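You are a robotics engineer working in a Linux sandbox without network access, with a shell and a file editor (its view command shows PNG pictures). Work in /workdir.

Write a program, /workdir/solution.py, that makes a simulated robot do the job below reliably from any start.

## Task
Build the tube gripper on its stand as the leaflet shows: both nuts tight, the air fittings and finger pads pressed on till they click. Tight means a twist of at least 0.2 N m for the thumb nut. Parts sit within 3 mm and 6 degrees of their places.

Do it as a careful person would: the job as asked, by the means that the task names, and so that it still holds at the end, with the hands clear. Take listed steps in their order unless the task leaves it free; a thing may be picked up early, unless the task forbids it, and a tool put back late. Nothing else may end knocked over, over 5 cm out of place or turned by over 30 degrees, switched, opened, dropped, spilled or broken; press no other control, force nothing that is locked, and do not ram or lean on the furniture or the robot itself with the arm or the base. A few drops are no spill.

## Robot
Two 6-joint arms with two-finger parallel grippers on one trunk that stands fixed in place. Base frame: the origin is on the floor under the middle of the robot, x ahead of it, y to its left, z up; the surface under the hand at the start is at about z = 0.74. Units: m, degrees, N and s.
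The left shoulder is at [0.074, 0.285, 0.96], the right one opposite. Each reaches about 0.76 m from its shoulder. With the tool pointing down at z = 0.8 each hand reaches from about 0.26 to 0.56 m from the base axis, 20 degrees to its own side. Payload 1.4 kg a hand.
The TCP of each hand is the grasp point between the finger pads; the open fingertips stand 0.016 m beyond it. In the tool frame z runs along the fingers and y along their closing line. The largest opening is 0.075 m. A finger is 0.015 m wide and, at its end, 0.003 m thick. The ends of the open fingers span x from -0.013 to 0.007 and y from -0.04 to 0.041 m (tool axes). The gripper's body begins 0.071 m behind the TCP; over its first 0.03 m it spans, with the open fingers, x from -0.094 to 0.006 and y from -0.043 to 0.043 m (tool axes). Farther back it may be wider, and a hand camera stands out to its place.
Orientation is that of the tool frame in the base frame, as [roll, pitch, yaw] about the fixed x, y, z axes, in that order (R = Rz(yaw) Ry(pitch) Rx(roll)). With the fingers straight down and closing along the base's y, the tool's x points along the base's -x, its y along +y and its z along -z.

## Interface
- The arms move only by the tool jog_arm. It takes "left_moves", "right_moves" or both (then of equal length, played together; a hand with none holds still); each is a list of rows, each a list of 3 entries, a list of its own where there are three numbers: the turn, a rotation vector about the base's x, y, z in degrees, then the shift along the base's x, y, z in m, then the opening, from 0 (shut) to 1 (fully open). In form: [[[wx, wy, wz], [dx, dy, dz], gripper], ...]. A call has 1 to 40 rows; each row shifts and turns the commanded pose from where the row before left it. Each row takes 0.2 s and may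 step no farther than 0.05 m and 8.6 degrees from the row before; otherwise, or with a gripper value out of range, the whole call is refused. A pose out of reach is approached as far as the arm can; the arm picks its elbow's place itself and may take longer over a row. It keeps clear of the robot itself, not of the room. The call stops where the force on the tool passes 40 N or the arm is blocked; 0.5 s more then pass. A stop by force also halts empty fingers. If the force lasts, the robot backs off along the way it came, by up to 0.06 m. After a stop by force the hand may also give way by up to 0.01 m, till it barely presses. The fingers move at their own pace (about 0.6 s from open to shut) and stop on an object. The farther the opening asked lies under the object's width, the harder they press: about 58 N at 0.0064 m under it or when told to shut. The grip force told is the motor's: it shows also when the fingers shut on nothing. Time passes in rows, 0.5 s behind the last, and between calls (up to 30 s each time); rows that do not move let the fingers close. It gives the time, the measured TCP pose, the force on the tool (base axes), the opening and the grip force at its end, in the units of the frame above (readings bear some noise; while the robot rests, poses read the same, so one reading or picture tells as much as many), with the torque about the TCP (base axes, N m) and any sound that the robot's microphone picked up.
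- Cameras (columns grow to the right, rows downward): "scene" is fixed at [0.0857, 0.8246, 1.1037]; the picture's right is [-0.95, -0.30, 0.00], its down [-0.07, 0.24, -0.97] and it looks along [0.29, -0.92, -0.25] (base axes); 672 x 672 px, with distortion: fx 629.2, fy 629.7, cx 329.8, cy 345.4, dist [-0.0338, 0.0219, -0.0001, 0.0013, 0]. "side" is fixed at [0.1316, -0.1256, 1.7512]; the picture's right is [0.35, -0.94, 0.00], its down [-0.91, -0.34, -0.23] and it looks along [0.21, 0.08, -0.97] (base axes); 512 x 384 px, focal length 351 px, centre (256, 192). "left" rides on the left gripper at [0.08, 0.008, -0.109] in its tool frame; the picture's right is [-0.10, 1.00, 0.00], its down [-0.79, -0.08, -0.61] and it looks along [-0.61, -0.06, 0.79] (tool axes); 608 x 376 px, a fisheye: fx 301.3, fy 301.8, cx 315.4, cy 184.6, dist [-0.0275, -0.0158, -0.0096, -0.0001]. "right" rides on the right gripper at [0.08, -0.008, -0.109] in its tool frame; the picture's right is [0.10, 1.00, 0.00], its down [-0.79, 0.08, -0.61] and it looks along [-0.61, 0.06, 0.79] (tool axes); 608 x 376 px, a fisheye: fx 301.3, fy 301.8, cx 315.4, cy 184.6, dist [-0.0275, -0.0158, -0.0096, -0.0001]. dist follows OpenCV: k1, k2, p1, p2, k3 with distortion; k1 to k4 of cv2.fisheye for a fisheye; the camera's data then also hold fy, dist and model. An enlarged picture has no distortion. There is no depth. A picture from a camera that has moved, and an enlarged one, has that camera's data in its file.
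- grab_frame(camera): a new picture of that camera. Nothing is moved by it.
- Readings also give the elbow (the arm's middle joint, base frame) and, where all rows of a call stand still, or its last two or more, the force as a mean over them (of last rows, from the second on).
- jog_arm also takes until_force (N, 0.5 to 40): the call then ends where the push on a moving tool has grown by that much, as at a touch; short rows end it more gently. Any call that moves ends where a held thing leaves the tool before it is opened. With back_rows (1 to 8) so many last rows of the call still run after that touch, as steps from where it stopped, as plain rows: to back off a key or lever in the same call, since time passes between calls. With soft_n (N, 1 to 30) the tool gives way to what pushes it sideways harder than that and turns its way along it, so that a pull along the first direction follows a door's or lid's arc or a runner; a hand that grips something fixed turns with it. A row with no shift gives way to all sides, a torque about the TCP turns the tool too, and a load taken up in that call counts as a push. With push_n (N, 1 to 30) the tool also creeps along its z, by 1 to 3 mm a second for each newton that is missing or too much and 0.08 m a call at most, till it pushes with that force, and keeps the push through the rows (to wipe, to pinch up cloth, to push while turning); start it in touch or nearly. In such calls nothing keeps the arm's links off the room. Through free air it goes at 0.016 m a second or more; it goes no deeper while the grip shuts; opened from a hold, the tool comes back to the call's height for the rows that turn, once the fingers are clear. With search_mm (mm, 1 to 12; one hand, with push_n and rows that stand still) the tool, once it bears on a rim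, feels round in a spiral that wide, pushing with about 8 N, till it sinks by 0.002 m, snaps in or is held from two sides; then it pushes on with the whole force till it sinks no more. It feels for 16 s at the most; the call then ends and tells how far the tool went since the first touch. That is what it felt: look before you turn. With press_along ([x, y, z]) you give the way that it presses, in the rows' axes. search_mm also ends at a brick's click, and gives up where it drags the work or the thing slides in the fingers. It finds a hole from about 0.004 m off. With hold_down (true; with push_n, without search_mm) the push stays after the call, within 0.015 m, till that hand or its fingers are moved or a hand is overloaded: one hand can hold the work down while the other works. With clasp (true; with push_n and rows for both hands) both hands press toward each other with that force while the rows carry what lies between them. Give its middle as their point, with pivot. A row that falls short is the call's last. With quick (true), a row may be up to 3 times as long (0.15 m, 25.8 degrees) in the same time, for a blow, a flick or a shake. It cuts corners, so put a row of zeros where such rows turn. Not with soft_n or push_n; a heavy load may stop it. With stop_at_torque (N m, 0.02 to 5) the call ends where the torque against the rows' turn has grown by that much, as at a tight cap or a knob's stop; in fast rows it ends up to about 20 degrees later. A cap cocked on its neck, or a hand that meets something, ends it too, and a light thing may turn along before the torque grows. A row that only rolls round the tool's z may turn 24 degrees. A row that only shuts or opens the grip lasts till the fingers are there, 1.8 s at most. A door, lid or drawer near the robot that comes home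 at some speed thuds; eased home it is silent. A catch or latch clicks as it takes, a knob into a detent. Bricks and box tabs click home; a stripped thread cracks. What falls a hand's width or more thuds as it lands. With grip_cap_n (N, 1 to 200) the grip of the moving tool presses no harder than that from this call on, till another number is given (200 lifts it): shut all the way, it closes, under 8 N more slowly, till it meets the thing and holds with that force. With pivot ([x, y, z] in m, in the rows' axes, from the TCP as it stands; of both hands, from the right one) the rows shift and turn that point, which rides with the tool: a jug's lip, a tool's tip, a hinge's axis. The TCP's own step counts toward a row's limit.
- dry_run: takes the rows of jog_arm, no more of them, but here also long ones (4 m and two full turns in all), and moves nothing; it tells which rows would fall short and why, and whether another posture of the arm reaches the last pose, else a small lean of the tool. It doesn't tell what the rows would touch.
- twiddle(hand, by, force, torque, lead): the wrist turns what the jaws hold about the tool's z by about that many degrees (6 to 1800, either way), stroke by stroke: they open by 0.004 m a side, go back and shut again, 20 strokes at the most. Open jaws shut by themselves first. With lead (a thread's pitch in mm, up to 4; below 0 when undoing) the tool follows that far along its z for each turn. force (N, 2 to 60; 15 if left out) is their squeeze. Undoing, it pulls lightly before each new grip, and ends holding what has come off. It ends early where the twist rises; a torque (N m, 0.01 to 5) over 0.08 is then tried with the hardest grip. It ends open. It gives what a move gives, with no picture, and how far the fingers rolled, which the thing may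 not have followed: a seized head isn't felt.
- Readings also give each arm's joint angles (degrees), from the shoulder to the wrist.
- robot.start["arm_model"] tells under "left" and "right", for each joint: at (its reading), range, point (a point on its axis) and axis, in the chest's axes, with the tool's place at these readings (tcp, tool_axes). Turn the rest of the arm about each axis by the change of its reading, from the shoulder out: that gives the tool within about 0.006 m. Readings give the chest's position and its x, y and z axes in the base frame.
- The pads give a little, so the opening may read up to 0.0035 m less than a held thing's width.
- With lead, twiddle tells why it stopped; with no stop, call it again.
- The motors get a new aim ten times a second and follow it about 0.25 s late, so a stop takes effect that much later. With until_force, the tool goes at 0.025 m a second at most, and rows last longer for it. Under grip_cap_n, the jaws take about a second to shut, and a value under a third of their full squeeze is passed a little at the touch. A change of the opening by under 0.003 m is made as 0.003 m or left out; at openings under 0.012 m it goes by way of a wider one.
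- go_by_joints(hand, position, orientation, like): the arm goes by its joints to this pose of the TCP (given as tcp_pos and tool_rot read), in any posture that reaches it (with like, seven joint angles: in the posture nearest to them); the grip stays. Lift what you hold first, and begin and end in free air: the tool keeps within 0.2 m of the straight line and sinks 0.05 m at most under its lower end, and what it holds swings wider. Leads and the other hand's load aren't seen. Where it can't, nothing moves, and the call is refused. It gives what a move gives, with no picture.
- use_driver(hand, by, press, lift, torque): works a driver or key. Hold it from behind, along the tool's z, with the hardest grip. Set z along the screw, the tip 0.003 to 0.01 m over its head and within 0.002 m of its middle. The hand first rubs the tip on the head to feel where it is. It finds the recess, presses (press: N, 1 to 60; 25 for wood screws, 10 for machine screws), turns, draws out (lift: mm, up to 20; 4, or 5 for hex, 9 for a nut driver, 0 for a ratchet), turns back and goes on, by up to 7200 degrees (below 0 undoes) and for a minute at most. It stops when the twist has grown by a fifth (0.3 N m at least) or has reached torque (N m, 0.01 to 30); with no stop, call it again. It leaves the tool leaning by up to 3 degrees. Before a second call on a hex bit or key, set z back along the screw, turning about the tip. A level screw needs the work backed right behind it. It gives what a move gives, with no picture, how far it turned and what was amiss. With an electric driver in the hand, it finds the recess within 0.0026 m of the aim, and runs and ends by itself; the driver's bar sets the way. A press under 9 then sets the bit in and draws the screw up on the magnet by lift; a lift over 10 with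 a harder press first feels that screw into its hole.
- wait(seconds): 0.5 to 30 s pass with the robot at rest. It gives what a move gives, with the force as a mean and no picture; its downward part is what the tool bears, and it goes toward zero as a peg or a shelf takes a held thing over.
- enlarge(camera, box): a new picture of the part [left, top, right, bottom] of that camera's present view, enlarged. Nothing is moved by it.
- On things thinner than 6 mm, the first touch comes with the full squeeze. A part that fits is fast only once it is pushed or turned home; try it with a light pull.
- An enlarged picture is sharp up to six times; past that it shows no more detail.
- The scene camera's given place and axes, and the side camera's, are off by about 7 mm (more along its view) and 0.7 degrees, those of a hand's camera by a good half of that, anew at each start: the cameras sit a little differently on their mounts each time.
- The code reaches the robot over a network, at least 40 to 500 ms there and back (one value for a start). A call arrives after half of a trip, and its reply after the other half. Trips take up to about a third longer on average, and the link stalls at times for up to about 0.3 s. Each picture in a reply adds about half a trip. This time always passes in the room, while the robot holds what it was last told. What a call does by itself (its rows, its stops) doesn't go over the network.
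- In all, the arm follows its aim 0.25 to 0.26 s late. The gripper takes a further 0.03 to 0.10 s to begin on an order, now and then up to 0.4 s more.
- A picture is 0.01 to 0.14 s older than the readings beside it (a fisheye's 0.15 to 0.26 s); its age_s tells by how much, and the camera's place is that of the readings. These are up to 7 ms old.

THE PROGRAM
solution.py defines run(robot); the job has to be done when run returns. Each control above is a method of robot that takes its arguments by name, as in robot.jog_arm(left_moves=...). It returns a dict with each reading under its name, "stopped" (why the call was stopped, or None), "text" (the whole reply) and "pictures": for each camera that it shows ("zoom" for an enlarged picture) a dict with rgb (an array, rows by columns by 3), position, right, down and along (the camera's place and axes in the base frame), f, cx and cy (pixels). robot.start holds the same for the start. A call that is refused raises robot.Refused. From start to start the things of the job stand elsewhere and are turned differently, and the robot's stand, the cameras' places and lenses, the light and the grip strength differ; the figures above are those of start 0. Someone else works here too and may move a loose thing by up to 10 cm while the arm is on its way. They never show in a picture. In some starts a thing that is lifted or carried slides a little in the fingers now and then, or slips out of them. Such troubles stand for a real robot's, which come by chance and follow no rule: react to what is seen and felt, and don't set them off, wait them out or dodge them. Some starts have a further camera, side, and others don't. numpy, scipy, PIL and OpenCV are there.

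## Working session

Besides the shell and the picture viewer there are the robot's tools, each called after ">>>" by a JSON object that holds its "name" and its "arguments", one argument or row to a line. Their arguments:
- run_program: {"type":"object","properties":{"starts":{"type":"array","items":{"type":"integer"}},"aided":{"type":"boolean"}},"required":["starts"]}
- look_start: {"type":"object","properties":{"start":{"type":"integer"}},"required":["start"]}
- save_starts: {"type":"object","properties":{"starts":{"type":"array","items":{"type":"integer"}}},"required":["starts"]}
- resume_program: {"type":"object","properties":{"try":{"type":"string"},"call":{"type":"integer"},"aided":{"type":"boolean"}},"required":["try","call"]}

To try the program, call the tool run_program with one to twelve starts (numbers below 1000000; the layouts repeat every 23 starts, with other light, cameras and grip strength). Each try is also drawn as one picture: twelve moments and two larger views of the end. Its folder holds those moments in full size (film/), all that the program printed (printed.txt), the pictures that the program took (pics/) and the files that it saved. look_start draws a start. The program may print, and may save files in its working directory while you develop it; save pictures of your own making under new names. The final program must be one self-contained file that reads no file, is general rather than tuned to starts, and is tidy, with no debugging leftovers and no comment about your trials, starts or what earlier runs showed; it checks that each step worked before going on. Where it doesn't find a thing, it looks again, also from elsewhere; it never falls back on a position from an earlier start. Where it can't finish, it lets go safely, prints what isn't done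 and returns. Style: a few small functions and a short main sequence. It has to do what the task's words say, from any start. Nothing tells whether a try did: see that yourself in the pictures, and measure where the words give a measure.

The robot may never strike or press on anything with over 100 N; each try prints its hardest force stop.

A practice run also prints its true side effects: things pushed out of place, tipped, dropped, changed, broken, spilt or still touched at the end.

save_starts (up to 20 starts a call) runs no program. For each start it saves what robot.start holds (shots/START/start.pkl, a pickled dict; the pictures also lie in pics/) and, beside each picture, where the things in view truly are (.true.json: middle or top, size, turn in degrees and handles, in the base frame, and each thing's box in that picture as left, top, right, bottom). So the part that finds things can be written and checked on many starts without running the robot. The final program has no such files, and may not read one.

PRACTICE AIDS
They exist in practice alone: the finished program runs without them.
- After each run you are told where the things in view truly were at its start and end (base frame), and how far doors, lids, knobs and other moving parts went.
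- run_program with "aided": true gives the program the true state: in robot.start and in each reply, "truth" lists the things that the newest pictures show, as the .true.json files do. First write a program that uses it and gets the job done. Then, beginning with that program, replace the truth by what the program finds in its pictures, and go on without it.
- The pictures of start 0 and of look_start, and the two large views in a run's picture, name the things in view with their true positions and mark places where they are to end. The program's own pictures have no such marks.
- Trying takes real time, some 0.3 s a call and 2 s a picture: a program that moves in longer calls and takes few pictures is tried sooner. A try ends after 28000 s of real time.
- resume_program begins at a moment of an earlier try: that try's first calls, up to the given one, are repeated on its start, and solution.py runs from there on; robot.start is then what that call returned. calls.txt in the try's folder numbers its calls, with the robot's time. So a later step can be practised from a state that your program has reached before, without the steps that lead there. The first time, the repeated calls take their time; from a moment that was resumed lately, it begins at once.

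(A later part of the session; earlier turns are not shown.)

```bash
cd /workdir && cat src/f_arm.py src/g_space.py src/h_look.py
```

```text
# ---------------------------------------------------------------- the arms

class Arm:
    """One arm: what it reads, what it was last told, what it holds, and the corrections found by calibration."""

    def __init__(self, robot, side):
        self.robot, self.side, self.sign = robot, side, 1 if side == "left" else -1
        self.base, self.rest = np.array([60, 300 * self.sign, 960]), np.array([50 * self.sign, -12, 108, 72, 0, 0])
        self.offset, self.footing, self.board_colour = np.zeros(6), np.eye(4), np.array([130, 120, 95])
        self.load, self.hold, self.clarity, self.source = None, None, 0, None
        self.opening, self.adrift, self.clicks = 75, False, 0
        self.read(robot.start)
        self.relax()
        self.told, picture = self.tool(self.q), robot.start["pictures"][side]
        axes = Rotation.from_matrix(np.c_[picture["right"], picture["down"], picture["along"]])
        self.mount = inv(self.tool(self.q)) @ pose(axes.as_rotvec(degrees=True), 1000 * np.array(picture["position"]))

    def read(self, reply):
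        turn = Rotation.from_euler("xyz", reply[self.side + "_tool_rot"], degrees=True).as_rotvec(degrees=True)
        self.q = joints(self.base, pose(turn, 1000 * np.array(reply[self.side + "_tcp_pos"])))
        self.width = 1000 * reply[self.side + "_width"]
        self.clicks += any(sound in str(reply.get("heard")) for sound in ("snap", "click"))
        if self.load:
            self.load.T = self.tool(self.q) @ self.hold
        return reply

    def relax(self):
        """Makes the pose that the arm has got to the one that it is meant to have."""
        self.goal, self.bias = self.q, np.zeros(6)

    def tool(self, q):
        return self.footing @ frames(self.base, q + self.offset)[-1]

    def reach(self, T):
        return joints(self.base, inv(self.footing) @ T) - self.offset

    def strain(self, q, point, force, twist):
        """How far the soft joints give to a force at a point and a twist."""
        chain = self.footing @ np.array(frames(self.base, q + self.offset))
        axes = (chain[:6, :3, :3] @ AXES[..., None])[..., 0]
        return (axes * (np.cross(point - chain[:6, :3, 3], force) + twist)).sum(1) / STIFFNESS

    def command(self, q, force=(0, 0, 0), twist=(0, 0, 0)):
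        """What the joints must be told so that at q they carry the load and exert a force and a twist with it."""
        point = self.load.middle(self.tool(q) @ self.hold) if self.load else self.tool(q)[:3, 3]
        force = force + Z * (KINDS[self.load.kind].weight if self.load else 0)
        return np.clip(q + self.bias + self.strain(q, point, force, twist), LOW + [0, 0, 14, 0, 0, 0], HIGH)

    def under_load(self):
        """The tool's pose while it pushes on something: the links bend a little beyond what the joints read."""
        return self.tool(self.q - 0.08 * (joints(self.base, self.told) - self.command(self.q)))

    def anchor(self):
        """In free air, makes sure again of what the joints are told."""
        reply = self.read(self.robot.wait(seconds=0.5))
        self.told, self.adrift = frames(self.base, self.q)[-1], False
        self.read(self.robot.go_by_joints(hand=self.side, position=reply[self.side + "_tcp_pos"],
                                          orientation=reply[self.side + "_tool_rot"], like=reply[self.side + "_joint angles"]))

    def row(self, q):
        """The row that leads on to a command. It is rounded here as the robot would, so that no error adds up."""
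        T = frames(self.base, q)[-1]
        turn = Rotation.from_matrix(T[:3, :3] @ self.told[:3, :3].T).as_rotvec(degrees=True).round(2)
        shift = ((T - self.told)[:3, 3] / 1000).round(4)
        self.told = pose(turn, self.told[:3, 3] + 1000 * shift) @ at(*-self.told[:3, 3]) @ self.told
        return [turn.tolist(), shift.tolist(), self.opening / 75]

    def drive(self, *commands, pace=40, quick=False):
        """Runs through commands: joint angles, at pace mm a row, or an opening. Gives the last reply."""
        if any(np.isnan(command).any() for command in commands):
            raise Trouble(f"a pose is beyond the {self.side} arm's reach")
        rows, last = [], joints(self.base, self.told)
        for command in commands:
            if np.ndim(command) == 0:
                self.opening = min(command, 75)
                rows.append([[0, 0, 0], [0, 0, 0], self.opening / 75])
            else:
                poses = frames(self.base, np.linspace(last, command, 11))[-1]
                turn, shift = 10 * norm(gap(poses[:-1], poses[1:]).reshape(-1, 2, 3), axis=2).max(0)
                count = 1 + int(max(turn / (16 if quick else 8.3), shift / pace))
                rows += map(self.row, np.linspace(last, command, count + 1)[1:])
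                last = command
        for i in range(0, len(rows), 40):
            reply = self.read(self.robot.jog_arm(**{self.side + "_moves": rows[i:i + 40]}, quick=quick))
            if reply["stopped"]:
                self.told, self.adrift = frames(self.base, self.q)[-1], True
                self.relax()
                raise Stopped(f"the {self.side} arm stopped: {reply['stopped']}")
        return reply

    def glide(self, T, pace=20, force=(0, 0, 0)):
        """Moves the tool straight to a pose."""
        start = self.tool(self.goal)
        way = gap(start, T)
        shares = np.linspace(0, 1, 2 + int(norm(way[3:]) / pace))[1:, None]
        path = self.reach(start @ nudge(shares * way))
        commands = [self.command(q, share * force) for q, share in zip(path, shares)]
        if not np.isnan(path).any():
            self.goal = path[-1]
        return self.drive(*commands, pace=max(pace, 12))

    def settle(self, T, within, tries=3):
        """Moves to a pose in free air and works off what friction and sag leave."""
        self.glide(T)
        for _ in range(tries):
            if norm((T - self.tool(self.q))[:3, 3] * [1, 1, 0.5]) < within:
                break
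            self.bias = np.clip(self.bias + 0.6 * (self.goal - self.q), -3, 3)
            self.drive(self.command(self.goal))

    def shoot(self, point, radius):
        """A view of the ball round a point, taken at rest."""
        self.read(self.robot.wait(seconds=0.5))
        seen = place(inv(self.tool(self.q) @ self.mount), point[None])[0]
        u, v = np.clip([315, 185] + 297 * np.radians(angle(seen, Z)) * unit(seen[:2]), 40, [568, 336])
        half = np.clip(297 * np.arctan(radius / norm(seen)), 40, min(150, u, 608 - u))
        box = [int(u - half), int(v - min(half, v, 376 - v)), int(u + half), int(v + min(half, v, 376 - v))]
        return View(self.robot.enlarge(camera=self.side, box=box)["pictures"]["zoom"], self)


# ---------------------------------------------------------------- free space

def cells(points):
    """The rows and columns of the 2 mm grid that covers the table."""
    return (points[..., 0] * 0.5 + 50.5).astype(int).clip(0, 549), (points[..., 1] * 0.5 + 400.5).astype(int).clip(0, 799)


@functools.cache
def hand_points(width):
    """Points on the hand: closely spaced ones near the fingertips, and coarser ones on the rest."""
    solids = hand(width).solids
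    shapes = Shape(solids[:4], step=3.5), Shape(solids[4:], step=9)
    return [np.float32(np.vstack([shape.corners, shape.edges[:, :3], shape.faces[:, :3]])) for shape in shapes]


class Relief:
    """The height of whatever is topmost, all over the table."""

    def __init__(self, things, least=TABLE):
        self.maps = {0: np.full((550, 800), least, np.float32)}
        for thing in things:
            for (corners, _), planes in zip(thing.shape.solids, thing.planes()):
                rows, columns = cells(place(thing.T, corners))
                window = np.s_[rows.min():rows.max() + 1, columns.min():columns.max() + 1]
                ground = 2.0 * np.moveaxis(np.mgrid[window], 0, -1) - [100, 800]
                slope = planes[:, 2] + 1e-9
                levels = -(ground @ planes[:, :2].T + planes[:, 3]) / slope
                top, bottom = levels[..., slope > 0].min(-1), levels[..., slope < 0].max(-1)
                self.maps[0][window] = np.maximum(self.maps[0][window], np.where(top > bottom, top, 0))

    def height(self, points, margin=0):
        """The greatest height within the margin of each point; the least one for a margin below zero."""
        if margin not in self.maps:
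            disc = cv2.getStructuringElement(cv2.MORPH_ELLIPSE, (abs(margin) | 1,) * 2)
            self.maps[margin] = (cv2.dilate if margin > 0 else cv2.erode)(self.maps[0], disc)
        return self.maps[margin][cells(points)]

    def headroom(self, T, points, margin=0):
        """For each pose, how far the points could sink."""
        parts = (place(np.float32(T[i:i + 100]), np.float32(points)) for i in range(0, len(T), 100))
        return np.concatenate([[]] + [(part[..., 2] - self.height(part, margin)).min(1) for part in parts])

    def clears(self, T, width, margin, above=0):
        """For each tool pose, whether the hand keeps that margin sideways and that height above things."""
        tips, rest = hand_points(round(width))
        free = np.ones(len(T), bool)
        for points, more in ((tips[:32], 0), (rest[::8], 4), (tips, 0), (rest, 4)):
            free[free] = self.headroom(T[free], points, margin + more) > above + more
        return free


def free(arm, relief, T, margin, width=None):
    """For each tool pose, whether the hand and its load keep the margin from everything."""
    fine = relief.clears(T, arm.width if width is None else width, margin, margin)
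    return fine & (relief.headroom(T @ arm.hold, arm.load.shape.edges[::3, :3], margin) > margin) if arm.load else fine


def route(arm, relief, goal, width):
    """Joint poses that lead to the goal, with the arm raised at the shoulder or the elbow as far as need be."""
    def clear(start, end, margin):
        poses = arm.tool(np.linspace(start, end, 3 + int(abs(end - start).max() / 3)))
        return free(arm, relief, poses, margin, width if start is not arm.goal else None) * 1

    lifts = np.array([[0, 5, 11, 0, 19, 30, 0], [0, 0, 0, 14, 0, 0, 32]]).T @ -np.eye(6)[1:3]
    ways = [[lift for lift in lifts if not lift.any() or leeway(q + lift) > 0 and np.diff(clear(q, q + lift, 0)).min() >= 0]
            for q in (arm.goal, goal)]
    for margin, (first, last) in itertools.product((16, 8, 2), sorted(itertools.product(*ways), key=norm)):
        if clear(arm.goal + first, goal + last, margin).all():
            return [q + lift for q, lift in ((arm.goal, first), (goal, last)) if lift.any()] + [goal]
    raise Trouble(f"the {arm.side} arm has no free way")


class Bench:
    """The two arms, the things that are known to be on the table, and how many steps are done."""

    def __init__(self, robot):
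        self.arms = [Arm(robot, side) for side in ("left", "right")]
        self.things, self.done, self.failures = [Thing("robot", np.eye(4))], 0, 0
        self.astray, self.touched = False, False
        self.unknown, self.sought, self.phantoms, self.dice = 870, None, [], np.random.default_rng(0)

    def all(self, kind):
        return [thing for thing in self.things if thing.kind == kind]

    def one(self, kind):
        return self.all(kind)[0]

    def without(self, *things):
        return [thing for thing in self.things if thing not in things]

    def relief(self, *without):
        """The relief of all that is not in a hand, and no lower than what may stand about unseen."""
        return Relief(self.without(*without, *(arm.load for arm in self.arms)), self.unknown)

    def wanted(self, kind):
        return sum(step.kind == kind for step in STEPS[self.done:])

    def travel(self, arm, goal, opening=None):
        """Takes an arm to a joint pose in free air, with the other one out of its way."""
        for other in self.arms:
            if other is not arm and abs(other.goal - other.rest).max() > 5:
                self.swing(other, other.rest)
        self.swing(arm, goal, opening)

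    def swing(self, arm, goal, opening=None):
        if np.isnan(goal).any():
            raise Trouble(f"a pose is beyond the {arm.side} arm's reach")
        if arm.adrift:
            arm.anchor()
        relief, opening = self.relief(), arm.opening if opening is None else opening
        stops, arm.bias = route(arm, relief, goal, max(arm.width * (opening > 0), opening)), np.zeros(6)
        if free(arm, relief, arm.tool(arm.q)[None], 11, max(arm.width, opening))[0]:
            arm.opening = opening
        arm.drive(*map(arm.command, stops), *{opening} - {arm.opening}, pace=30 if arm.load else 45)
        arm.goal = goal


# ---------------------------------------------------------------- looking round

def look(bench, point, radius, distance, azimuth=0, slant=20, arms=None):
    """A view of a point past shut fingers, from as near that azimuth and slant as an arm gets."""
    azimuths, slants, factors = np.reshape(np.meshgrid(range(-100, 101, 10), range(3, 76, 8), (0.85, 1, 1.2, 1.5, 1.9)), (3, -1))
    relief, options = bench.relief(), []
    others = [planes for planes in planes_of(bench.things) if outside([planes], point) > 3]
    for arm in arms or [arm for arm in bench.arms if not arm.load]:
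        T = downward(heading(point - arm.base) + azimuths, slants - 19)
        eyes = point - (distance * factors)[:, None] * (T[:, :3, :3] @ unit(np.array([-0.33, 0, 0.94])))
        T[:, :3, 3] = eyes - T[:, :3, :3] @ arm.mount[:3, 3]
        q = arm.reach(T)
        cost = (0.5 * abs(azimuths - azimuth) + abs(slants - slant) + 60 * abs(factors - 1)
                + 0.08 * abs(q - arm.goal).sum(1) + 60 * hidden(others, eyes, point))
        fine = np.flatnonzero((leeway(q) > 5) & (T[:, 1, 3] * arm.sign > -160))
        fine = fine[np.argsort(cost[fine])[:400]]
        options += [(cost[i], arm, q[i]) for i in fine[relief.clears(T[fine], 0, 16, 20)]]
    if not options:
        raise Trouble("no camera gets a view")
    _, arm, q = min(options, key=by_first)
    bench.travel(arm, q, 0)
    return arm.shoot(point, radius)


def fit_mount(bench, arm):
    """Finds how the camera sits on the hand from where it sees the fingertips."""
    for yaw in (20, -30, 70):
        bench.travel(arm, arm.reach(at(340, 400 * arm.sign, 985) @ downward(yaw * arm.sign)), 75)
        arm.drive(75)
        view = arm.shoot(arm.tool(arm.q)[:3, 3], 62)
        view.camera, view.eye, view.hand, shape = arm.mount, arm.mount[:3, 3], [], fingertips(arm.width)
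        fit = max((refine(view, shape, T, np.eye(4), spread(0.3, 4.5), (), (12, 8, 5, 3, 2))
                   for reach in (8, 16) for T in search(view, shape, np.eye(4), reach)), key=by_merit)
        if fit.support > 0.68:
            arm.mount = inv(fit.T) @ arm.mount
            return
    raise Trouble(f"the {arm.side} camera does not make out its fingers")


class Calibration:
    """Solves for each arm's joint offsets, camera mount and footing, and for the landmarks' poses, from sightings."""

    def __init__(self, arms):
        self.arms, self.mounts = arms, np.array([arm.mount for arm in arms])
        self.sightings, self.marks, self.guesses = {}, [], []
        self.doubts = [1.3, 0.7, 0.7, 1.9, 1.3, 3, *[0.3] * 6, 0.5, 0.5, 0.01, 3, 3, 3] * 2

    def add(self, mark, doubts):
        self.marks.append(mark)
        self.guesses.append(mark.T)
        self.doubts += doubts

    def sight(self, views, mark, reach, cov):
        for view in views:
            view.locate()
            fit = match(view, mark, [other for other in self.marks if other is not mark], reach, cov)
            if fit.support > 0.45 and fit.merit > 40:
                self.sightings[view, mark] = inv(view.camera) @ fit.T, fit.cov
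                self.adjust()
        for view in views:
            view.locate()

    def corrections(self, x):
        """For both arms: the joints' offsets, the mounts and the footings."""
        own, bases = x[:36].reshape(2, 18), at(*np.array([arm.base for arm in self.arms]).T)
        return own[:, :6], nudge(own[:, 6:12]) @ self.mounts, bases @ nudge(own[:, 12:]) @ inv(bases)

    def adjust(self):
        seen, covs = map(np.array, zip(*self.sightings.values()))
        arms, marks = np.array([(self.arms.index(view.arm), self.marks.index(mark)) for view, mark in self.sightings]).T
        bases, q = np.array([self.arms[i].base for i in arms]).T, np.array([view.q for view, _ in self.sightings])

        def misfit(x):
            offset, mount, footing = (both[arms] for both in self.corrections(x))
            poses = self.guesses @ nudge(x[36:].reshape(-1, 6))
            return gap(seen, inv(footing @ frames(bases, q + offset)[-1] @ mount) @ poses[marks])

        x, prior = np.zeros(len(self.doubts)), np.array(self.doubts) ** -2.0
        for round_ in range(5):
            errors = misfit(x)
            J = np.stack([misfit(x + step) - errors for step in np.eye(len(x)) / 1e3], -1) * 1e3
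            total, pull = np.diag(prior), -prior * x
            for arm, error, rows, cov in zip(arms, errors, J, covs):
                play = 0.1 * rows[:, 18 * arm:18 * arm + 6]
                weight = inv(cov + play @ play.T)
                weight /= 1 + (round_ > 1) * (error @ weight @ error) / 15
                total, pull = total + rows.T @ weight @ rows, pull - rows.T @ weight @ error
            x += solve(total, pull)
        for arm, *own in zip(self.arms, *self.corrections(x)):
            arm.offset, arm.mount, arm.footing = own
        for mark, guess, step in zip(self.marks, self.guesses, x[36:].reshape(-1, 6)):
            mark.T = guess @ nudge(step)


def spot_stand(views, stand):
    """Finds the stand anew, in the view that shows it best."""
    fits = []
    for view in views:
        for _, pixel in sorted(seeds(view, "stand", []), key=by_first)[-2:]:
            for fit in identify(view, "stand", pixel, BOARD + 3, ())[:3]:
                fits.append(refine(view, stand.shape, fit.T, fit.T, spread(2, 3)))
    fits = [fit for fit in fits if plausible("stand", fit)]
    if not fits:
        raise Trouble("the stand is not to be seen")
    T = max(fits, key=by_merit).T
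    stand.T = at(*T[:2, 3], BOARD + 31) @ spin(Z, heading(T[:3, 0]))


def orbit(bench, arm, point):
    angles = (80, 20, 300), (50, 45, 280), (0, 50, 330), (-50, 45, 280), (-80, 20, 300)
    return [look(bench, point, 135, distance, azimuth, slant, [arm]) for azimuth, slant, distance in angles]


def sample_board(arm, views, stand):
    """Takes the board's colour, as this arm's camera shows it, from round the stand."""
    around = place(stand.T, ring(1, -31, corners=90) * [270, 200, 1] - 10 * Y)
    rgb = np.vstack([view.sample(view.pixels(around)[None])[0][view.shows(around)] for view in views if view.arm is arm])
    warmth = rgb[:, 0] / (rgb[:, 2] + 1)
    arm.board_colour = np.median(rgb[warmth > np.percentile(warmth, 40)], 0)


def calibrate(bench):
    """Finds the stand and the board, and calibrates both arms and their cameras on them."""
    left, right = bench.arms
    views = []
    for arm, sides in ((left, (390, 160)), (right, (-170, 50))):
        fit_mount(bench, arm)
        views += [look(bench, np.array([460, y, BOARD]), 260, 400, arms=[arm]) for y in sides]
        arm.board_colour = np.median(views[-1].rgb.reshape(-1, 3), 0)
    stand, calibration = Thing("stand", None), Calibration(bench.arms)
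    spot_stand(views, stand)
    calibration.add(stand, [1, 1.5, 5, 20, 20, 1.5])
    views += orbit(bench, right, stand.middle()) + orbit(bench, left, stand.middle())
    for reach in (35, 6):
        calibration.sight(views, stand, reach, spread(5, 20))
    for arm in bench.arms:
        sample_board(arm, views, stand)
    board = Thing("board", find_board(views[:4], stand.planes()))
    calibration.add(board, [0.05, 0.05, 2, 10, 10, 0.2])
    views += orbit(bench, right, place(board.T, np.array([[200, 50, 0]]))[0])
    for reach in (8, 3):
        calibration.sight(views, board, reach, spread(1, 6))
    if min(sum(view.arm is arm for view, _ in calibration.sightings) for arm in bench.arms) < 5:
        raise Trouble("the arms could not be calibrated")
    bench.things += [board, Thing("neighbours", board.T), stand]


def match(view, thing, others, reach, cov):
    """Fits a thing that should be within reach of where it is thought to be."""
    shape, blockers = thing.shape, blockers_of(view, others, thing.middle(), thing.shape.radius + reach)
    starts = [thing.T, slide(view, shape, thing.T, reach, blockers, min(2.5, 0.3 + reach / 15))[1]]
    for turn in (range(-12, 13, 4) if reach > 20 else [0]) if shape.radius > 50 else ():
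        starts += search(view, shape, thing.T @ spin(Z, turn), 1.3 * reach, blockers)[:1 if turn else 3]
    return max((refine(view, shape, T, thing.T, cov, blockers) for T in starts), key=by_merit)


def seat(bench, thing, view):
    """Moves a loose thing along the line of sight till it rests on what is under it, as nearly as that is known."""
    relief, way = bench.relief(thing), unit(thing.middle() - view.eye)
    above = relief.headroom(thing.T[None], thing.shape.edges[:, :3], -4)[0]
    if -6 < above < 9:
        thing.T = at(*way * (above - np.clip(above, 0.5, 3)) / max(0.6, -way[2])) @ thing.T


def sweep(bench, attempt=0):
    """Views that cover the board and the table round it."""
    board, shift = bench.one("board").T, 25 * attempt
    spots = [(x + shift, y - shift / 2, 0) for x, ys in zip((-260, -90, 80, 250), itertools.cycle(((-90, 130), (130, -90))))
             for y in ys]
    return [look(bench, point, 135, 330, (0, 50, -50)[attempt % 3]) for point in place(board, np.array(spots))]


def on_table(bench, point):
    x, y, _ = place(inv(bench.one("board").T), point[None])[0]
    return abs(x) < 420 and -195 < y < 270


def confusion(view, thing, things):
    """How much of a thing lies over what is known or out of sight, and how full of strange edges the view is round it."""
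    hull = cv2.convexHull(np.int32(view.pixels(place(thing.T, thing.shape.corners)) / 2))
    zoom, vacant = view.zoom(thing.middle()) / 2, free_pixels(view, things)
    inner = cv2.fillConvexPoly(np.zeros_like(vacant), hull, 1)
    band = cv2.dilate(inner, np.ones((int(18 * zoom) | 1,) * 2)) - cv2.dilate(inner, np.ones((int(5 * zoom) | 1,) * 2))
    edges = view.maps(2)[8:, 40:-40, 40:-40].max(0) * vacant / 255
    clear = (inner * cv2.erode(vacant, np.ones((int(4 * zoom) | 1,) * 2))).sum() / max(inner.sum(), cv2.contourArea(hull), 1)
    return 1 - clear, (edges * band).sum() / (band.sum() + 1)


def sheen(view, dowel):
    """How much a view speaks for a steel bar there: bluish, the same all along, and different beyond both ends."""
    middle, axis = dowel.middle(), dowel.T[:3, 2]
    across = np.outer(np.linspace(-3.5, 3.5, 12), unit(np.cross(axis, view.eye - middle)))
    grid = middle + np.arange(-26, 27)[:, None, None] * axis + across
    _, blue, light = tones(view.sample(view.pixels(grid)), view.arm.board_colour)
    change = sum(abs(tone - tone[16:37].mean(0)).mean(1) for tone in (2 * blue, light))
    ends = min(change[:7].mean(), change[-7:].mean()) / (change[16:37].mean() + 0.02)
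    steel = 0.1 < np.percentile(blue[10:43], 88) < 0.45
    return np.clip(0.2 * (ends - 2.2), -0.4 * (abs(axis[2]) < 0.7), 0.2) - (not steel)


def credit(view, kind, fit, things):
    """How much a fit speaks for a thing of that kind; a true one comes well above zero."""
    thing, score = Thing(kind, fit.T), min(fit.support - KINDS[kind].support, fit.colour - 0.3)
    if thing.shape.radius < 50:
        overlap, clutter = confusion(view, thing, things)
        score -= max(0, overlap - 0.15) * (0.9 if KINDS[kind].colour in (ANY, BLACK) else 0.3) + max(0, clutter - 0.3)
    return score + (sheen(view, thing) if kind == "dowel" else 0)


def floors(bench, point):
    """The heights at which something near a point may rest."""
    x, y, _ = place(inv(bench.one("board").T), point[None])[0]
    beyond, stand = max(abs(x) - 300, abs(y) - 160), Relief(bench.all("stand")).height(point)
    return [floor for floor, there in ((TABLE, beyond > -16), (BOARD, beyond < 16), (stand, stand > TABLE)) if there]


def candidates(bench, kind, views):
    """Things of a kind that the views may show and that are not known yet, the likeliest first."""
    found = [(1, Thing(kind, bench.one("board").T @ at(x, 35))) for x in (135, 180) if kind == "sensor"]
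    cues = [(cue, view, pixel, view.points(pixel[None], BOARD + 10)[0])
            for view in views for cue, pixel in seeds(view, kind, bench.things)]
    cues = sorted((cue for cue in cues if on_table(bench, cue[3])), key=lambda cue: -cue[0])
    for _, view, pixel, point in cues[:60 if kind == "dowel" else 10]:
        if not any(score > 0.25 and hidden(thing.planes(), view.points(pixel[None], 700), view.eye, 3)[0]
                   for score, thing in found):
            fits = identify(view, kind, pixel, np.mean(floors(bench, point)[:2]), blockers_of(view, bench.things, point, 40))
            scored = [(credit(view, kind, fit, bench.things), Thing(kind, fit.T)) for fit in fits[:3]]
            found += sorted(scored, key=by_first)[-1:]
    return [thing for score, thing in sorted(found, key=by_first)[::-1] if score > -0.03]


def inspect(bench, thing, arms=None):
    """Looks closely at a supposed thing, from more sides till it is clear how it lies. Tells whether it is there."""
    shape, kind, others, views, poses = thing.shape, thing.kind, bench.without(thing), [], [thing.T]
    for azimuth, slant in ((0, 30), (70, 45), (-70, 45)):
        view = look(bench, thing.middle(), shape.radius + 26, 165 + 1.3 * shape.radius, azimuth, slant, arms)
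        views.append(view)
        blockers = blockers_of(view, others, thing.middle(), shape.radius + 20)
        expected = view.pixels(place(thing.T, telling(kind)[None]))[0]
        spots = sorted((pixel for _, pixel in seeds(view, kind, others)), key=lambda pixel: norm(pixel - expected))
        spots = [pixel for pixel in spots[:1] if 5 < norm(pixel - expected) / view.zoom(thing.middle()) < 28]
        for pixel, floor in itertools.product([expected] + spots, floors(bench, thing.middle())):
            poses += [fit.T for fit in identify(view, kind, pixel, floor, blockers)[:4]]
        table = [[match(view, Thing(kind, T), others, 8, spread(4, 4)) for view in views] for T in poses]
        middles = np.array([[thing.middle(fit.T) for fit in row] for row in table])
        merits = [sum(fit.merit for fit in row) for row in table] - 6 * len(views) * norm(middles.std(1), axis=1)
        n = merits.argmax()
        credits = np.array([credit(view, kind, fit, others) for view, fit in zip(views, table[n])])
        best = table[n][credits.argmax()]
        if credits.max() < 0:
            return False
        thing.T = best.T
        seat(bench, thing, views[credits.argmax()])
        rivals = [merit for merit, row, middle in zip(merits, table, middles)
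                  if not alike(shape, row[0].T, best.T) or norm((middle - middles[n]).mean(0)) > 6]
        if merits[n] > max(rivals, default=0) + 0.2 * best.merit and credits.sum() > 0.22:
            break
    return np.sort(credits)[-2:].sum() > 0.2


def gather(bench, kind, views, patience):
    """Adds the things of a kind that the views show and a closer look confirms."""
    def vacant(thing):
        point = thing.middle()
        return (bench.relief().height(point, -8) < point[2] + 5 or kind == "sensor" or bench.unknown > TABLE) and all(
            norm(point - other.middle()) > 9 for other in bench.things if other.kind in HOLDS)

    tried = []
    for thing in candidates(bench, kind, views) if len(bench.all(kind)) < bench.wanted(kind) else ():
        point = thing.middle()
        misses = sum(other.kind == kind and norm(other.middle() - point) < 14 for other in bench.phantoms)
        if len(bench.all(kind)) < bench.wanted(kind) and misses <= patience and vacant(thing) and all(
                norm(point - old) > 12 for old in tried):
            tried.append(point)
            with contextlib.suppress(Trouble):
                found = inspect(bench, thing) and vacant(thing)
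                (bench.things if found else bench.phantoms).append(thing)


def survey(bench, needed, near=None, thorough=False):
    """Looks for the parts that are not known, near a point first and then all over, till a needed one is found."""
    for attempt in range(0 if near is None else -1, 5):
        views = [look(bench, near, 135, 330)] if attempt < 0 else sweep(bench, attempt + bench.failures)
        for kind in list(KINDS)[1:]:
            gather(bench, kind, views, 1 + 2 * max(attempt, 0))
            bench.unknown = TABLE if bench.all("body") else bench.unknown
        complete = all(len(bench.all(kind)) >= bench.wanted(kind) for kind in HOLDS)
        if bench.all(needed) and (complete or attempt > 0 or not thorough):
            return
    raise Trouble(f"no {needed} is to be seen")
```

```bash
cd /workdir && cat src/i_plan.py src/j_hand.py
```

```text
# ---------------------------------------------------------------- choosing grips

# Where a part may be gripped: the part's axis along which the fingers close, the width there, the point, and a cost.
FITTING_HOLDS = (("y", 13.3, (0, 0, 29), 0), ("y", 13.3, (0, 0, 35), 2), ("y", 15, (0, 0, 12), 5), ("z", 37.7, (0, 0, 18.8), 7))
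HOLDS = {
    "dowel": [("y", 8, (0, 0, z), cost) for z, cost in ((25, 0), (20, 0.5), (12, 0.5), (7, 0))] + [("z", 32, (0, 0, 16), 5)],
    "spacer": [("y", 44, (x, 0, 6), abs(x) / 20) for x in (0, -25, 25, -50, 50)],
    "body": (("x", 42, (0, 0, 100), 0), ("x", 42, (0, 0, 91), 0.3), ("y", 29.6, (0, 0, 59), 1.5),
             ("y", 10, (18, 0, 105), 6), ("y", 10, (-18, 0, 105), 6)),
    "nut": (("y", 25.5, (0, 0, 10.5), 0), ("z", 16, (0, 0, 8), 5)),
    "sensor": (("y", 8, (0, 0, 37), 0), ("x", 10, (0, 0, 37), 0), ("z", 44, (0, 0, 22), 6)),
    "red fitting": FITTING_HOLDS,
    "blue fitting": FITTING_HOLDS,
    "finger": [(axis, width, (0, 0, z), 0) for axis, width in (("y", 20), ("x", 16)) for z in (24, 10)]
              + [("z", 34, (0, 0, 17), 4)],
    "pad": (("y", 20, (0, 0, 11), 0), ("x", 16, (0, 0, 11), 0), ("z", 20, (0, 0, 10), 3)),
}
CLOSINGS = {"x": (0, 0, 90), "y": (0, 0, 0), "z": (90, 0, 0)}
TOUCHES = ((0, 8, 0), (0, 12, 0.5), (3.5, 13, 1.5), (-4, 13, 1.5))  # x and z on the finger's face, and a cost
ROOMS = ((16, 6, 0), (11, 2, 2), (6, 0, 6))  # opening beyond the width, margin round the hand, and a cost
REGRIP, RISE = 6, 45
HANDY = ((400, 300), (400, -300), (330, 0), (400, 130), (400, -130))
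Move = collections.namedtuple("Move", "arm skew grip width opening T release final")


@functools.cache
def grips(kind):
    """The tool's poses in the part's frame, by grip and by the part's symmetry, with each grip's width and cost."""
    spins, rows = KINDS[kind].spins, []
    for (axis, width, point, cost), (x, z, more), lean, flip in itertools.product(
            HOLDS[kind], TOUCHES, range(-180, 180, 15), (0, 180)):
        if (flip and spins > 1 and axis != "z") or (lean and spins > 2 and axis == "z"):
            continue
        G = at(*point) @ pose(CLOSINGS[axis]) @ spin(Z, flip) @ spin(Y, 180 - lean) @ at(-x, 0, -z)
        points = place(G, np.vstack(hand_points(round(width + 2)))[::2])
        if outside(SHAPES[kind].planes, points).min() > 0 and (kind != "body" or x == 0):
            rows.append((spin(Z, np.arange(spins) * 360 / spins) @ G, width, cost + more))
    return [np.array(column) for column in zip(*rows)]


def rate(arm, relief, kind, poses, leaning, rise=RISE):
    """For each pose of a part and each grip: the cost, the best of the alike grips, and the opening."""
    G, widths, costs = grips(kind)
    slope, down = np.einsum("nj,kvja->ankv", poses[:, 2, :3], G[..., :3, 1:3])
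    n, k, v = np.nonzero((down < -0.2) & (abs(slope) < 0.7))
    T = poses[n] @ G[k, v]
    room = np.minimum(leeway(arm.reach(T)), leeway(arm.reach(at(z=rise) @ T)))
    cost = costs[k] + (angle(T[:, :3, 2], -Z) / leaning) ** 2 + (18 - room).clip(0) / 5 + 8 * slope[n, k, v] ** 2
    cost += (angle(T[:, :3, :3] @ [-0.55, 0, 0.83], -Z) - 35).clip(0) ** 2 / leaning ** 2
    table, openings = np.full(down.shape, np.inf), np.zeros(down.shape)
    for width, (more, margin, dearer) in itertools.product(np.unique(widths), ROOMS):
        i = np.flatnonzero((widths[k] == width) & (room > 3) & np.isinf(table[n, k, v]))
        i = i[relief.clears(T[i], width + more, margin)]
        i = i[relief.clears(T[i], width - 1, 0)]
        table[n[i], k[i], v[i]], openings[n[i], k[i], v[i]] = cost[i] + dearer, width + more
    best = table.argmin(2)[..., None]
    return table.min(2), best[..., 0], np.take_along_axis(openings, best, 2)[..., 0]


def resting_places(bench, relief, thing):
    """Poses in which a thing could be put down: flat, clear of others and handy for the arms."""
    spots = place(bench.one("board").T, np.mgrid[-400:281:12, -140:141:12, 0:1].reshape(3, -1).T)
    spots[:, 2] = relief.height(spots)
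    spots = spots[(spots[:, 0] > 265) & (spots[:, 2] < BOARD + 1)]
    distances, poses = norm(spots[:, :2] - np.array(HANDY)[:, None], axis=2), []
    for turn in np.vstack([turns[::2] for turns in rests(thing.kind)]):
        if abs(turn[2, :3]).max() > 0.999 or thing.kind == "body":
            points = spots[:, None] + place(turn, thing.shape.edges[::8, :3])
            room = sum(relief.height(points, margin).max(1) - relief.height(points, -4).min(1) < 1 for margin in (8, 16, 28))
            poses += [at(*spots[i]) @ turn for i in set((distances - 130 * room + 999 * (room == 0)).argmin(1)) if room[i]]
    return np.array(poses).reshape(-1, 4, 4)


def skews(thing):
    """Ways to take a thing a little askew, which the closing fingers put right, and their costs. The first is square."""
    yaws, leans, lifts = np.reshape(np.meshgrid((0, -12, 12, -24, 24), (0, -5, 5), (0, 2)), (3, -1))
    costs = abs(yaws) / 4 + abs(leans) / 5 + lifts / 2
    poses = about(thing.middle(), at(z=lifts) @ spin(Z, yaws) @ spin(Y, leans)) @ thing.T
    return inv(thing.T) @ poses, costs + 2 * (costs > 0)


def plan(bench, thing, goals, rise, leaning=30):
    """The next move for a thing: to one of the goals, or to a resting place from where another grip gets it there."""
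    relief, (G, widths, _), (askew, dearer) = bench.relief(thing), grips(thing.kind), skews(thing)

    def both(poses, *details):
        return [np.hstack(tables) for tables in zip(*(rate(arm, relief, thing.kind, poses, *details) for arm in bench.arms))]

    here, poses = both(thing.T @ askew, 50), np.array(goals)
    there, first = both(poses, leaning, rise), here[0] + dearer[:, None]
    total = first[0] + there[0]
    stages = () if total.min() < there[0].min() + REGRIP + 3 else resting_places(bench, relief, thing)
    if len(stages):
        between, onward = both(stages, 50), there[0].min(0)
        for _ in range(3):
            via = between[0] + REGRIP + (between[0] + onward).min(1, keepdims=True)
            onward = np.minimum(onward, via.min(0))
        total, poses = np.vstack([total, first.min(0) + via]), np.vstack([poses, stages])
        there = [np.vstack(pair) for pair in zip(there, between)]
    if np.isinf(total.min()):
        raise Trouble(f"no grip gets the {thing.kind} to its place")
    total += min(bench.failures, 4) * 1.5 * bench.dice.random(total.shape[1])
    n, column = np.unravel_index(total.argmin(), total.shape)
    k, s = column % len(G), 0 if n < len(goals) else first[:, column].argmin()
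    grip = G[k, here[1][s, column]]
    return Move(bench.arms[column // len(G)], askew[s], grip, widths[k], here[2][s, column] + dearer[s] / 2,
                poses[n] @ G[k, there[1][n, column]] @ inv(grip), there[2][n, column], n < len(goals))


# ---------------------------------------------------------------- picking and placing

def fit_stand(bench, view, reach=9):
    """Corrects the pose of the stand, with all that is on it, from a view."""
    stand, fits = bench.one("stand"), []
    for reach, turn in ((reach, 1), (14, 1.5), (30, 4)):
        fits.append(match(view, stand, bench.without(stand), reach, spread([0.5, 0.5, turn], [1 + reach / 3, 1 + reach / 3, 2.5])))
        if fits[-1].support > 0.62:
            break
    if not plausible("stand", max(fits, key=by_merit)):
        bench.astray = True
        raise Trouble("the stand is not where it was")
    stand.T = max(fits, key=by_merit).T


def refind_stand(bench):
    stand = bench.one("stand")
    view, T = look(bench, stand.middle(), 170, 330), stand.T
    guesses = [copy.copy(stand) for _ in range(5)]
    for guess, turn in zip(guesses, range(-24, 25, 12)):
        guess.T = T @ spin(Z, turn)
    fit = max((match(view, guess, (), 35, spread(3, 20)) for guess in guesses), key=by_merit)
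    stand.T = fit.T if plausible("stand", fit, 0.1) else T
    if stand.T is T:
        spot_stand([view, *sweep(bench)], stand)
    bench.astray = False


def observe(bench, arm, thing):
    """Corrects a loose thing's pose from where the arm is. Tells whether it was seen."""
    view = arm.shoot(thing.middle(), 0.85 * thing.shape.radius + 14)
    fit = match(view, thing, bench.without(thing), 8, spread(3, 4))
    if plausible(thing.kind, fit):
        thing.T = fit.T
        seat(bench, thing, view)
    return plausible(thing.kind, fit)


def feel_hold(bench, arm):
    """Corrects how the load sits between the fingers: a little, or more if it is seen to have slid or turned."""
    thing, others = arm.load, bench.without(arm.load)
    if arm.width < arm.source.width - 4.5:
        raise Trouble(f"the {thing.kind} slipped out")
    view = arm.shoot(thing.middle(), thing.shape.radius + 8)
    about_tool = gap(arm.hold, about(10 * Z, nudge(np.eye(6) / 1e3)) @ arm.hold) * 1e3
    cov = about_tool.T @ spread([0.7, 1.2, 0.7], [1.5, 0.5, 1.5]) @ about_tool
    fit = match(view, thing, others, 6, cov / (12 if arm.clarity else 1))
    for turns, lead in (([0], 0.05), (range(-30, 31, 10), 0.12)):
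        if fit.support < 0.93 * (arm.clarity or 0.8) - lead + 0.05:
            poses = view.tool @ about(10 * Z, spin(Y, np.array(turns))) @ arm.hold
            other = max((match(view, Thing(thing.kind, T), others, 12, 10 * cov) for T in poses), key=by_merit)
            fit = other if other.support > fit.support + lead and plausible(thing.kind, other) else fit
    if fit.support > max(0.3, 0.75 * arm.clarity) and fit.colour > 0.35:
        arm.hold, thing.T, arm.clarity = inv(view.tool) @ fit.T, fit.T, arm.clarity or fit.support


def above(bench, arm, T, least, width=None):
    """The pose at least that far above a tool pose from which hand and load can move off, or the highest in reach."""
    poses = at(z=np.arange(0, 130, 5)) @ T
    poses = poses[:max(1, np.cumprod(leeway(arm.reach(poses)) > [-9] + [0] * 25).sum())]
    fine = free(arm, bench.relief(), poses, 12, width) & (poses[:, 2, 3] >= T[2, 3] + least)
    return poses[fine.argmax() if fine.any() else -1]


def approach(bench, arm, T, least, opening=None):
    """Takes the arm to above a tool pose."""
    bench.travel(arm, arm.reach(above(bench, arm, T, least, opening)), opening)


def rise(bench, arm, least=25):
    arm.glide(above(bench, arm, arm.tool(arm.goal), least))


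def pick(bench, thing, move):
    """Takes a thing up, if it is seen to be where the move expects it. Tells whether it was."""
    arm, expected, grip = move.arm, thing.T, move.skew @ move.grip
    approach(bench, arm, thing.T @ grip, RISE, move.opening)
    if not observe(bench, arm, thing):
        if not inspect(bench, thing, [arm]):
            bench.things.remove(thing)
            bench.phantoms.append(thing)
            raise Trouble(f"the {thing.kind} is not where it was")
        if norm(thing.middle() - thing.middle(expected)) > 8 or not alike(thing.shape, thing.T, expected):
            return False
        thing.T = at(*thing.middle() - thing.middle(expected)) @ expected
        approach(bench, arm, thing.T @ grip, RISE, move.opening)
    T = thing.T @ grip
    arm.settle(at(z=min(30, (arm.tool(arm.goal) - T)[2, 3] - 5)) @ T, 1.5)
    arm.settle(T, 1.2, 2)
    if (arm.tool(arm.q) - T)[2, 3] > 5.5:
        raise Trouble(f"the fingers do not get down beside the {thing.kind}")
    arm.drive(0)
    if arm.width > move.width + 2:
        arm.drive(0)
    if abs(arm.width + 1 - move.width) > 3:
        release(bench, arm, move.opening)
        raise Trouble(f"the fingers missed the {thing.kind}")
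    arm.load, arm.hold, arm.clarity = thing, inv(arm.under_load()) @ thing.T @ move.skew, 0
    arm.hold[1, 3], arm.source = inv(move.grip)[1, 3], move._replace(T=thing.T @ move.skew, release=move.opening)
    rise(bench, arm, RISE)
    feel_hold(bench, arm)
    return True


def release(bench, arm, opening):
    """Lets go where the tool is, and rises."""
    arm.load = None
    arm.relax()
    arm.drive(arm.q, arm.q, opening)
    rise(bench, arm)


def put_down(bench, move):
    arm = move.arm
    approach(bench, arm, move.T @ inv(arm.hold), 25)
    feel_hold(bench, arm)
    T = move.T @ inv(arm.hold)
    arm.settle(at(z=8) @ T, 2)
    arm.glide(T, 4, -1.5 * Z)
    arm.drive(arm.command(arm.reach(at(z=(arm.tool(arm.q) - T)[2, 3]) @ T)))
    release(bench, arm, move.release)


def fetch(bench, thing, goals, height, leaning=30):
    """Gets a thing into a grip that suits one of the goals, putting it down on the way if need be."""
    for _ in range(6):
        move = plan(bench, thing, goals, height, leaning)
        bench.sought = thing
        if pick(bench, thing, move):
            if move.final:
                return move
            put_down(bench, move)
    raise Trouble(f"the {thing.kind} does not come into a suitable grip")


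def recover(bench, trouble=None):
    """After a trouble: puts back what a hand holds, forgets where a lost part was, and gets the hands clear."""
    if trouble:
        print(f"Trying again: {trouble}")
        bench.failures += 1
    for arm in bench.arms:
        if arm.load and arm.width > arm.source.width - 4.5:
            with contextlib.suppress(Trouble):
                arm.glide(arm.tool(arm.q))
                rise(bench, arm, 0)
                put_down(bench, arm.source)
        lost = arm.load
        if lost or not free(arm, bench.relief(), arm.tool(arm.q)[None], 11)[0]:
            with contextlib.suppress(Trouble):
                release(bench, arm, arm.width + 8 if arm.opening < arm.width - 3 else arm.opening)
        bench.things = bench.without(lost)
```

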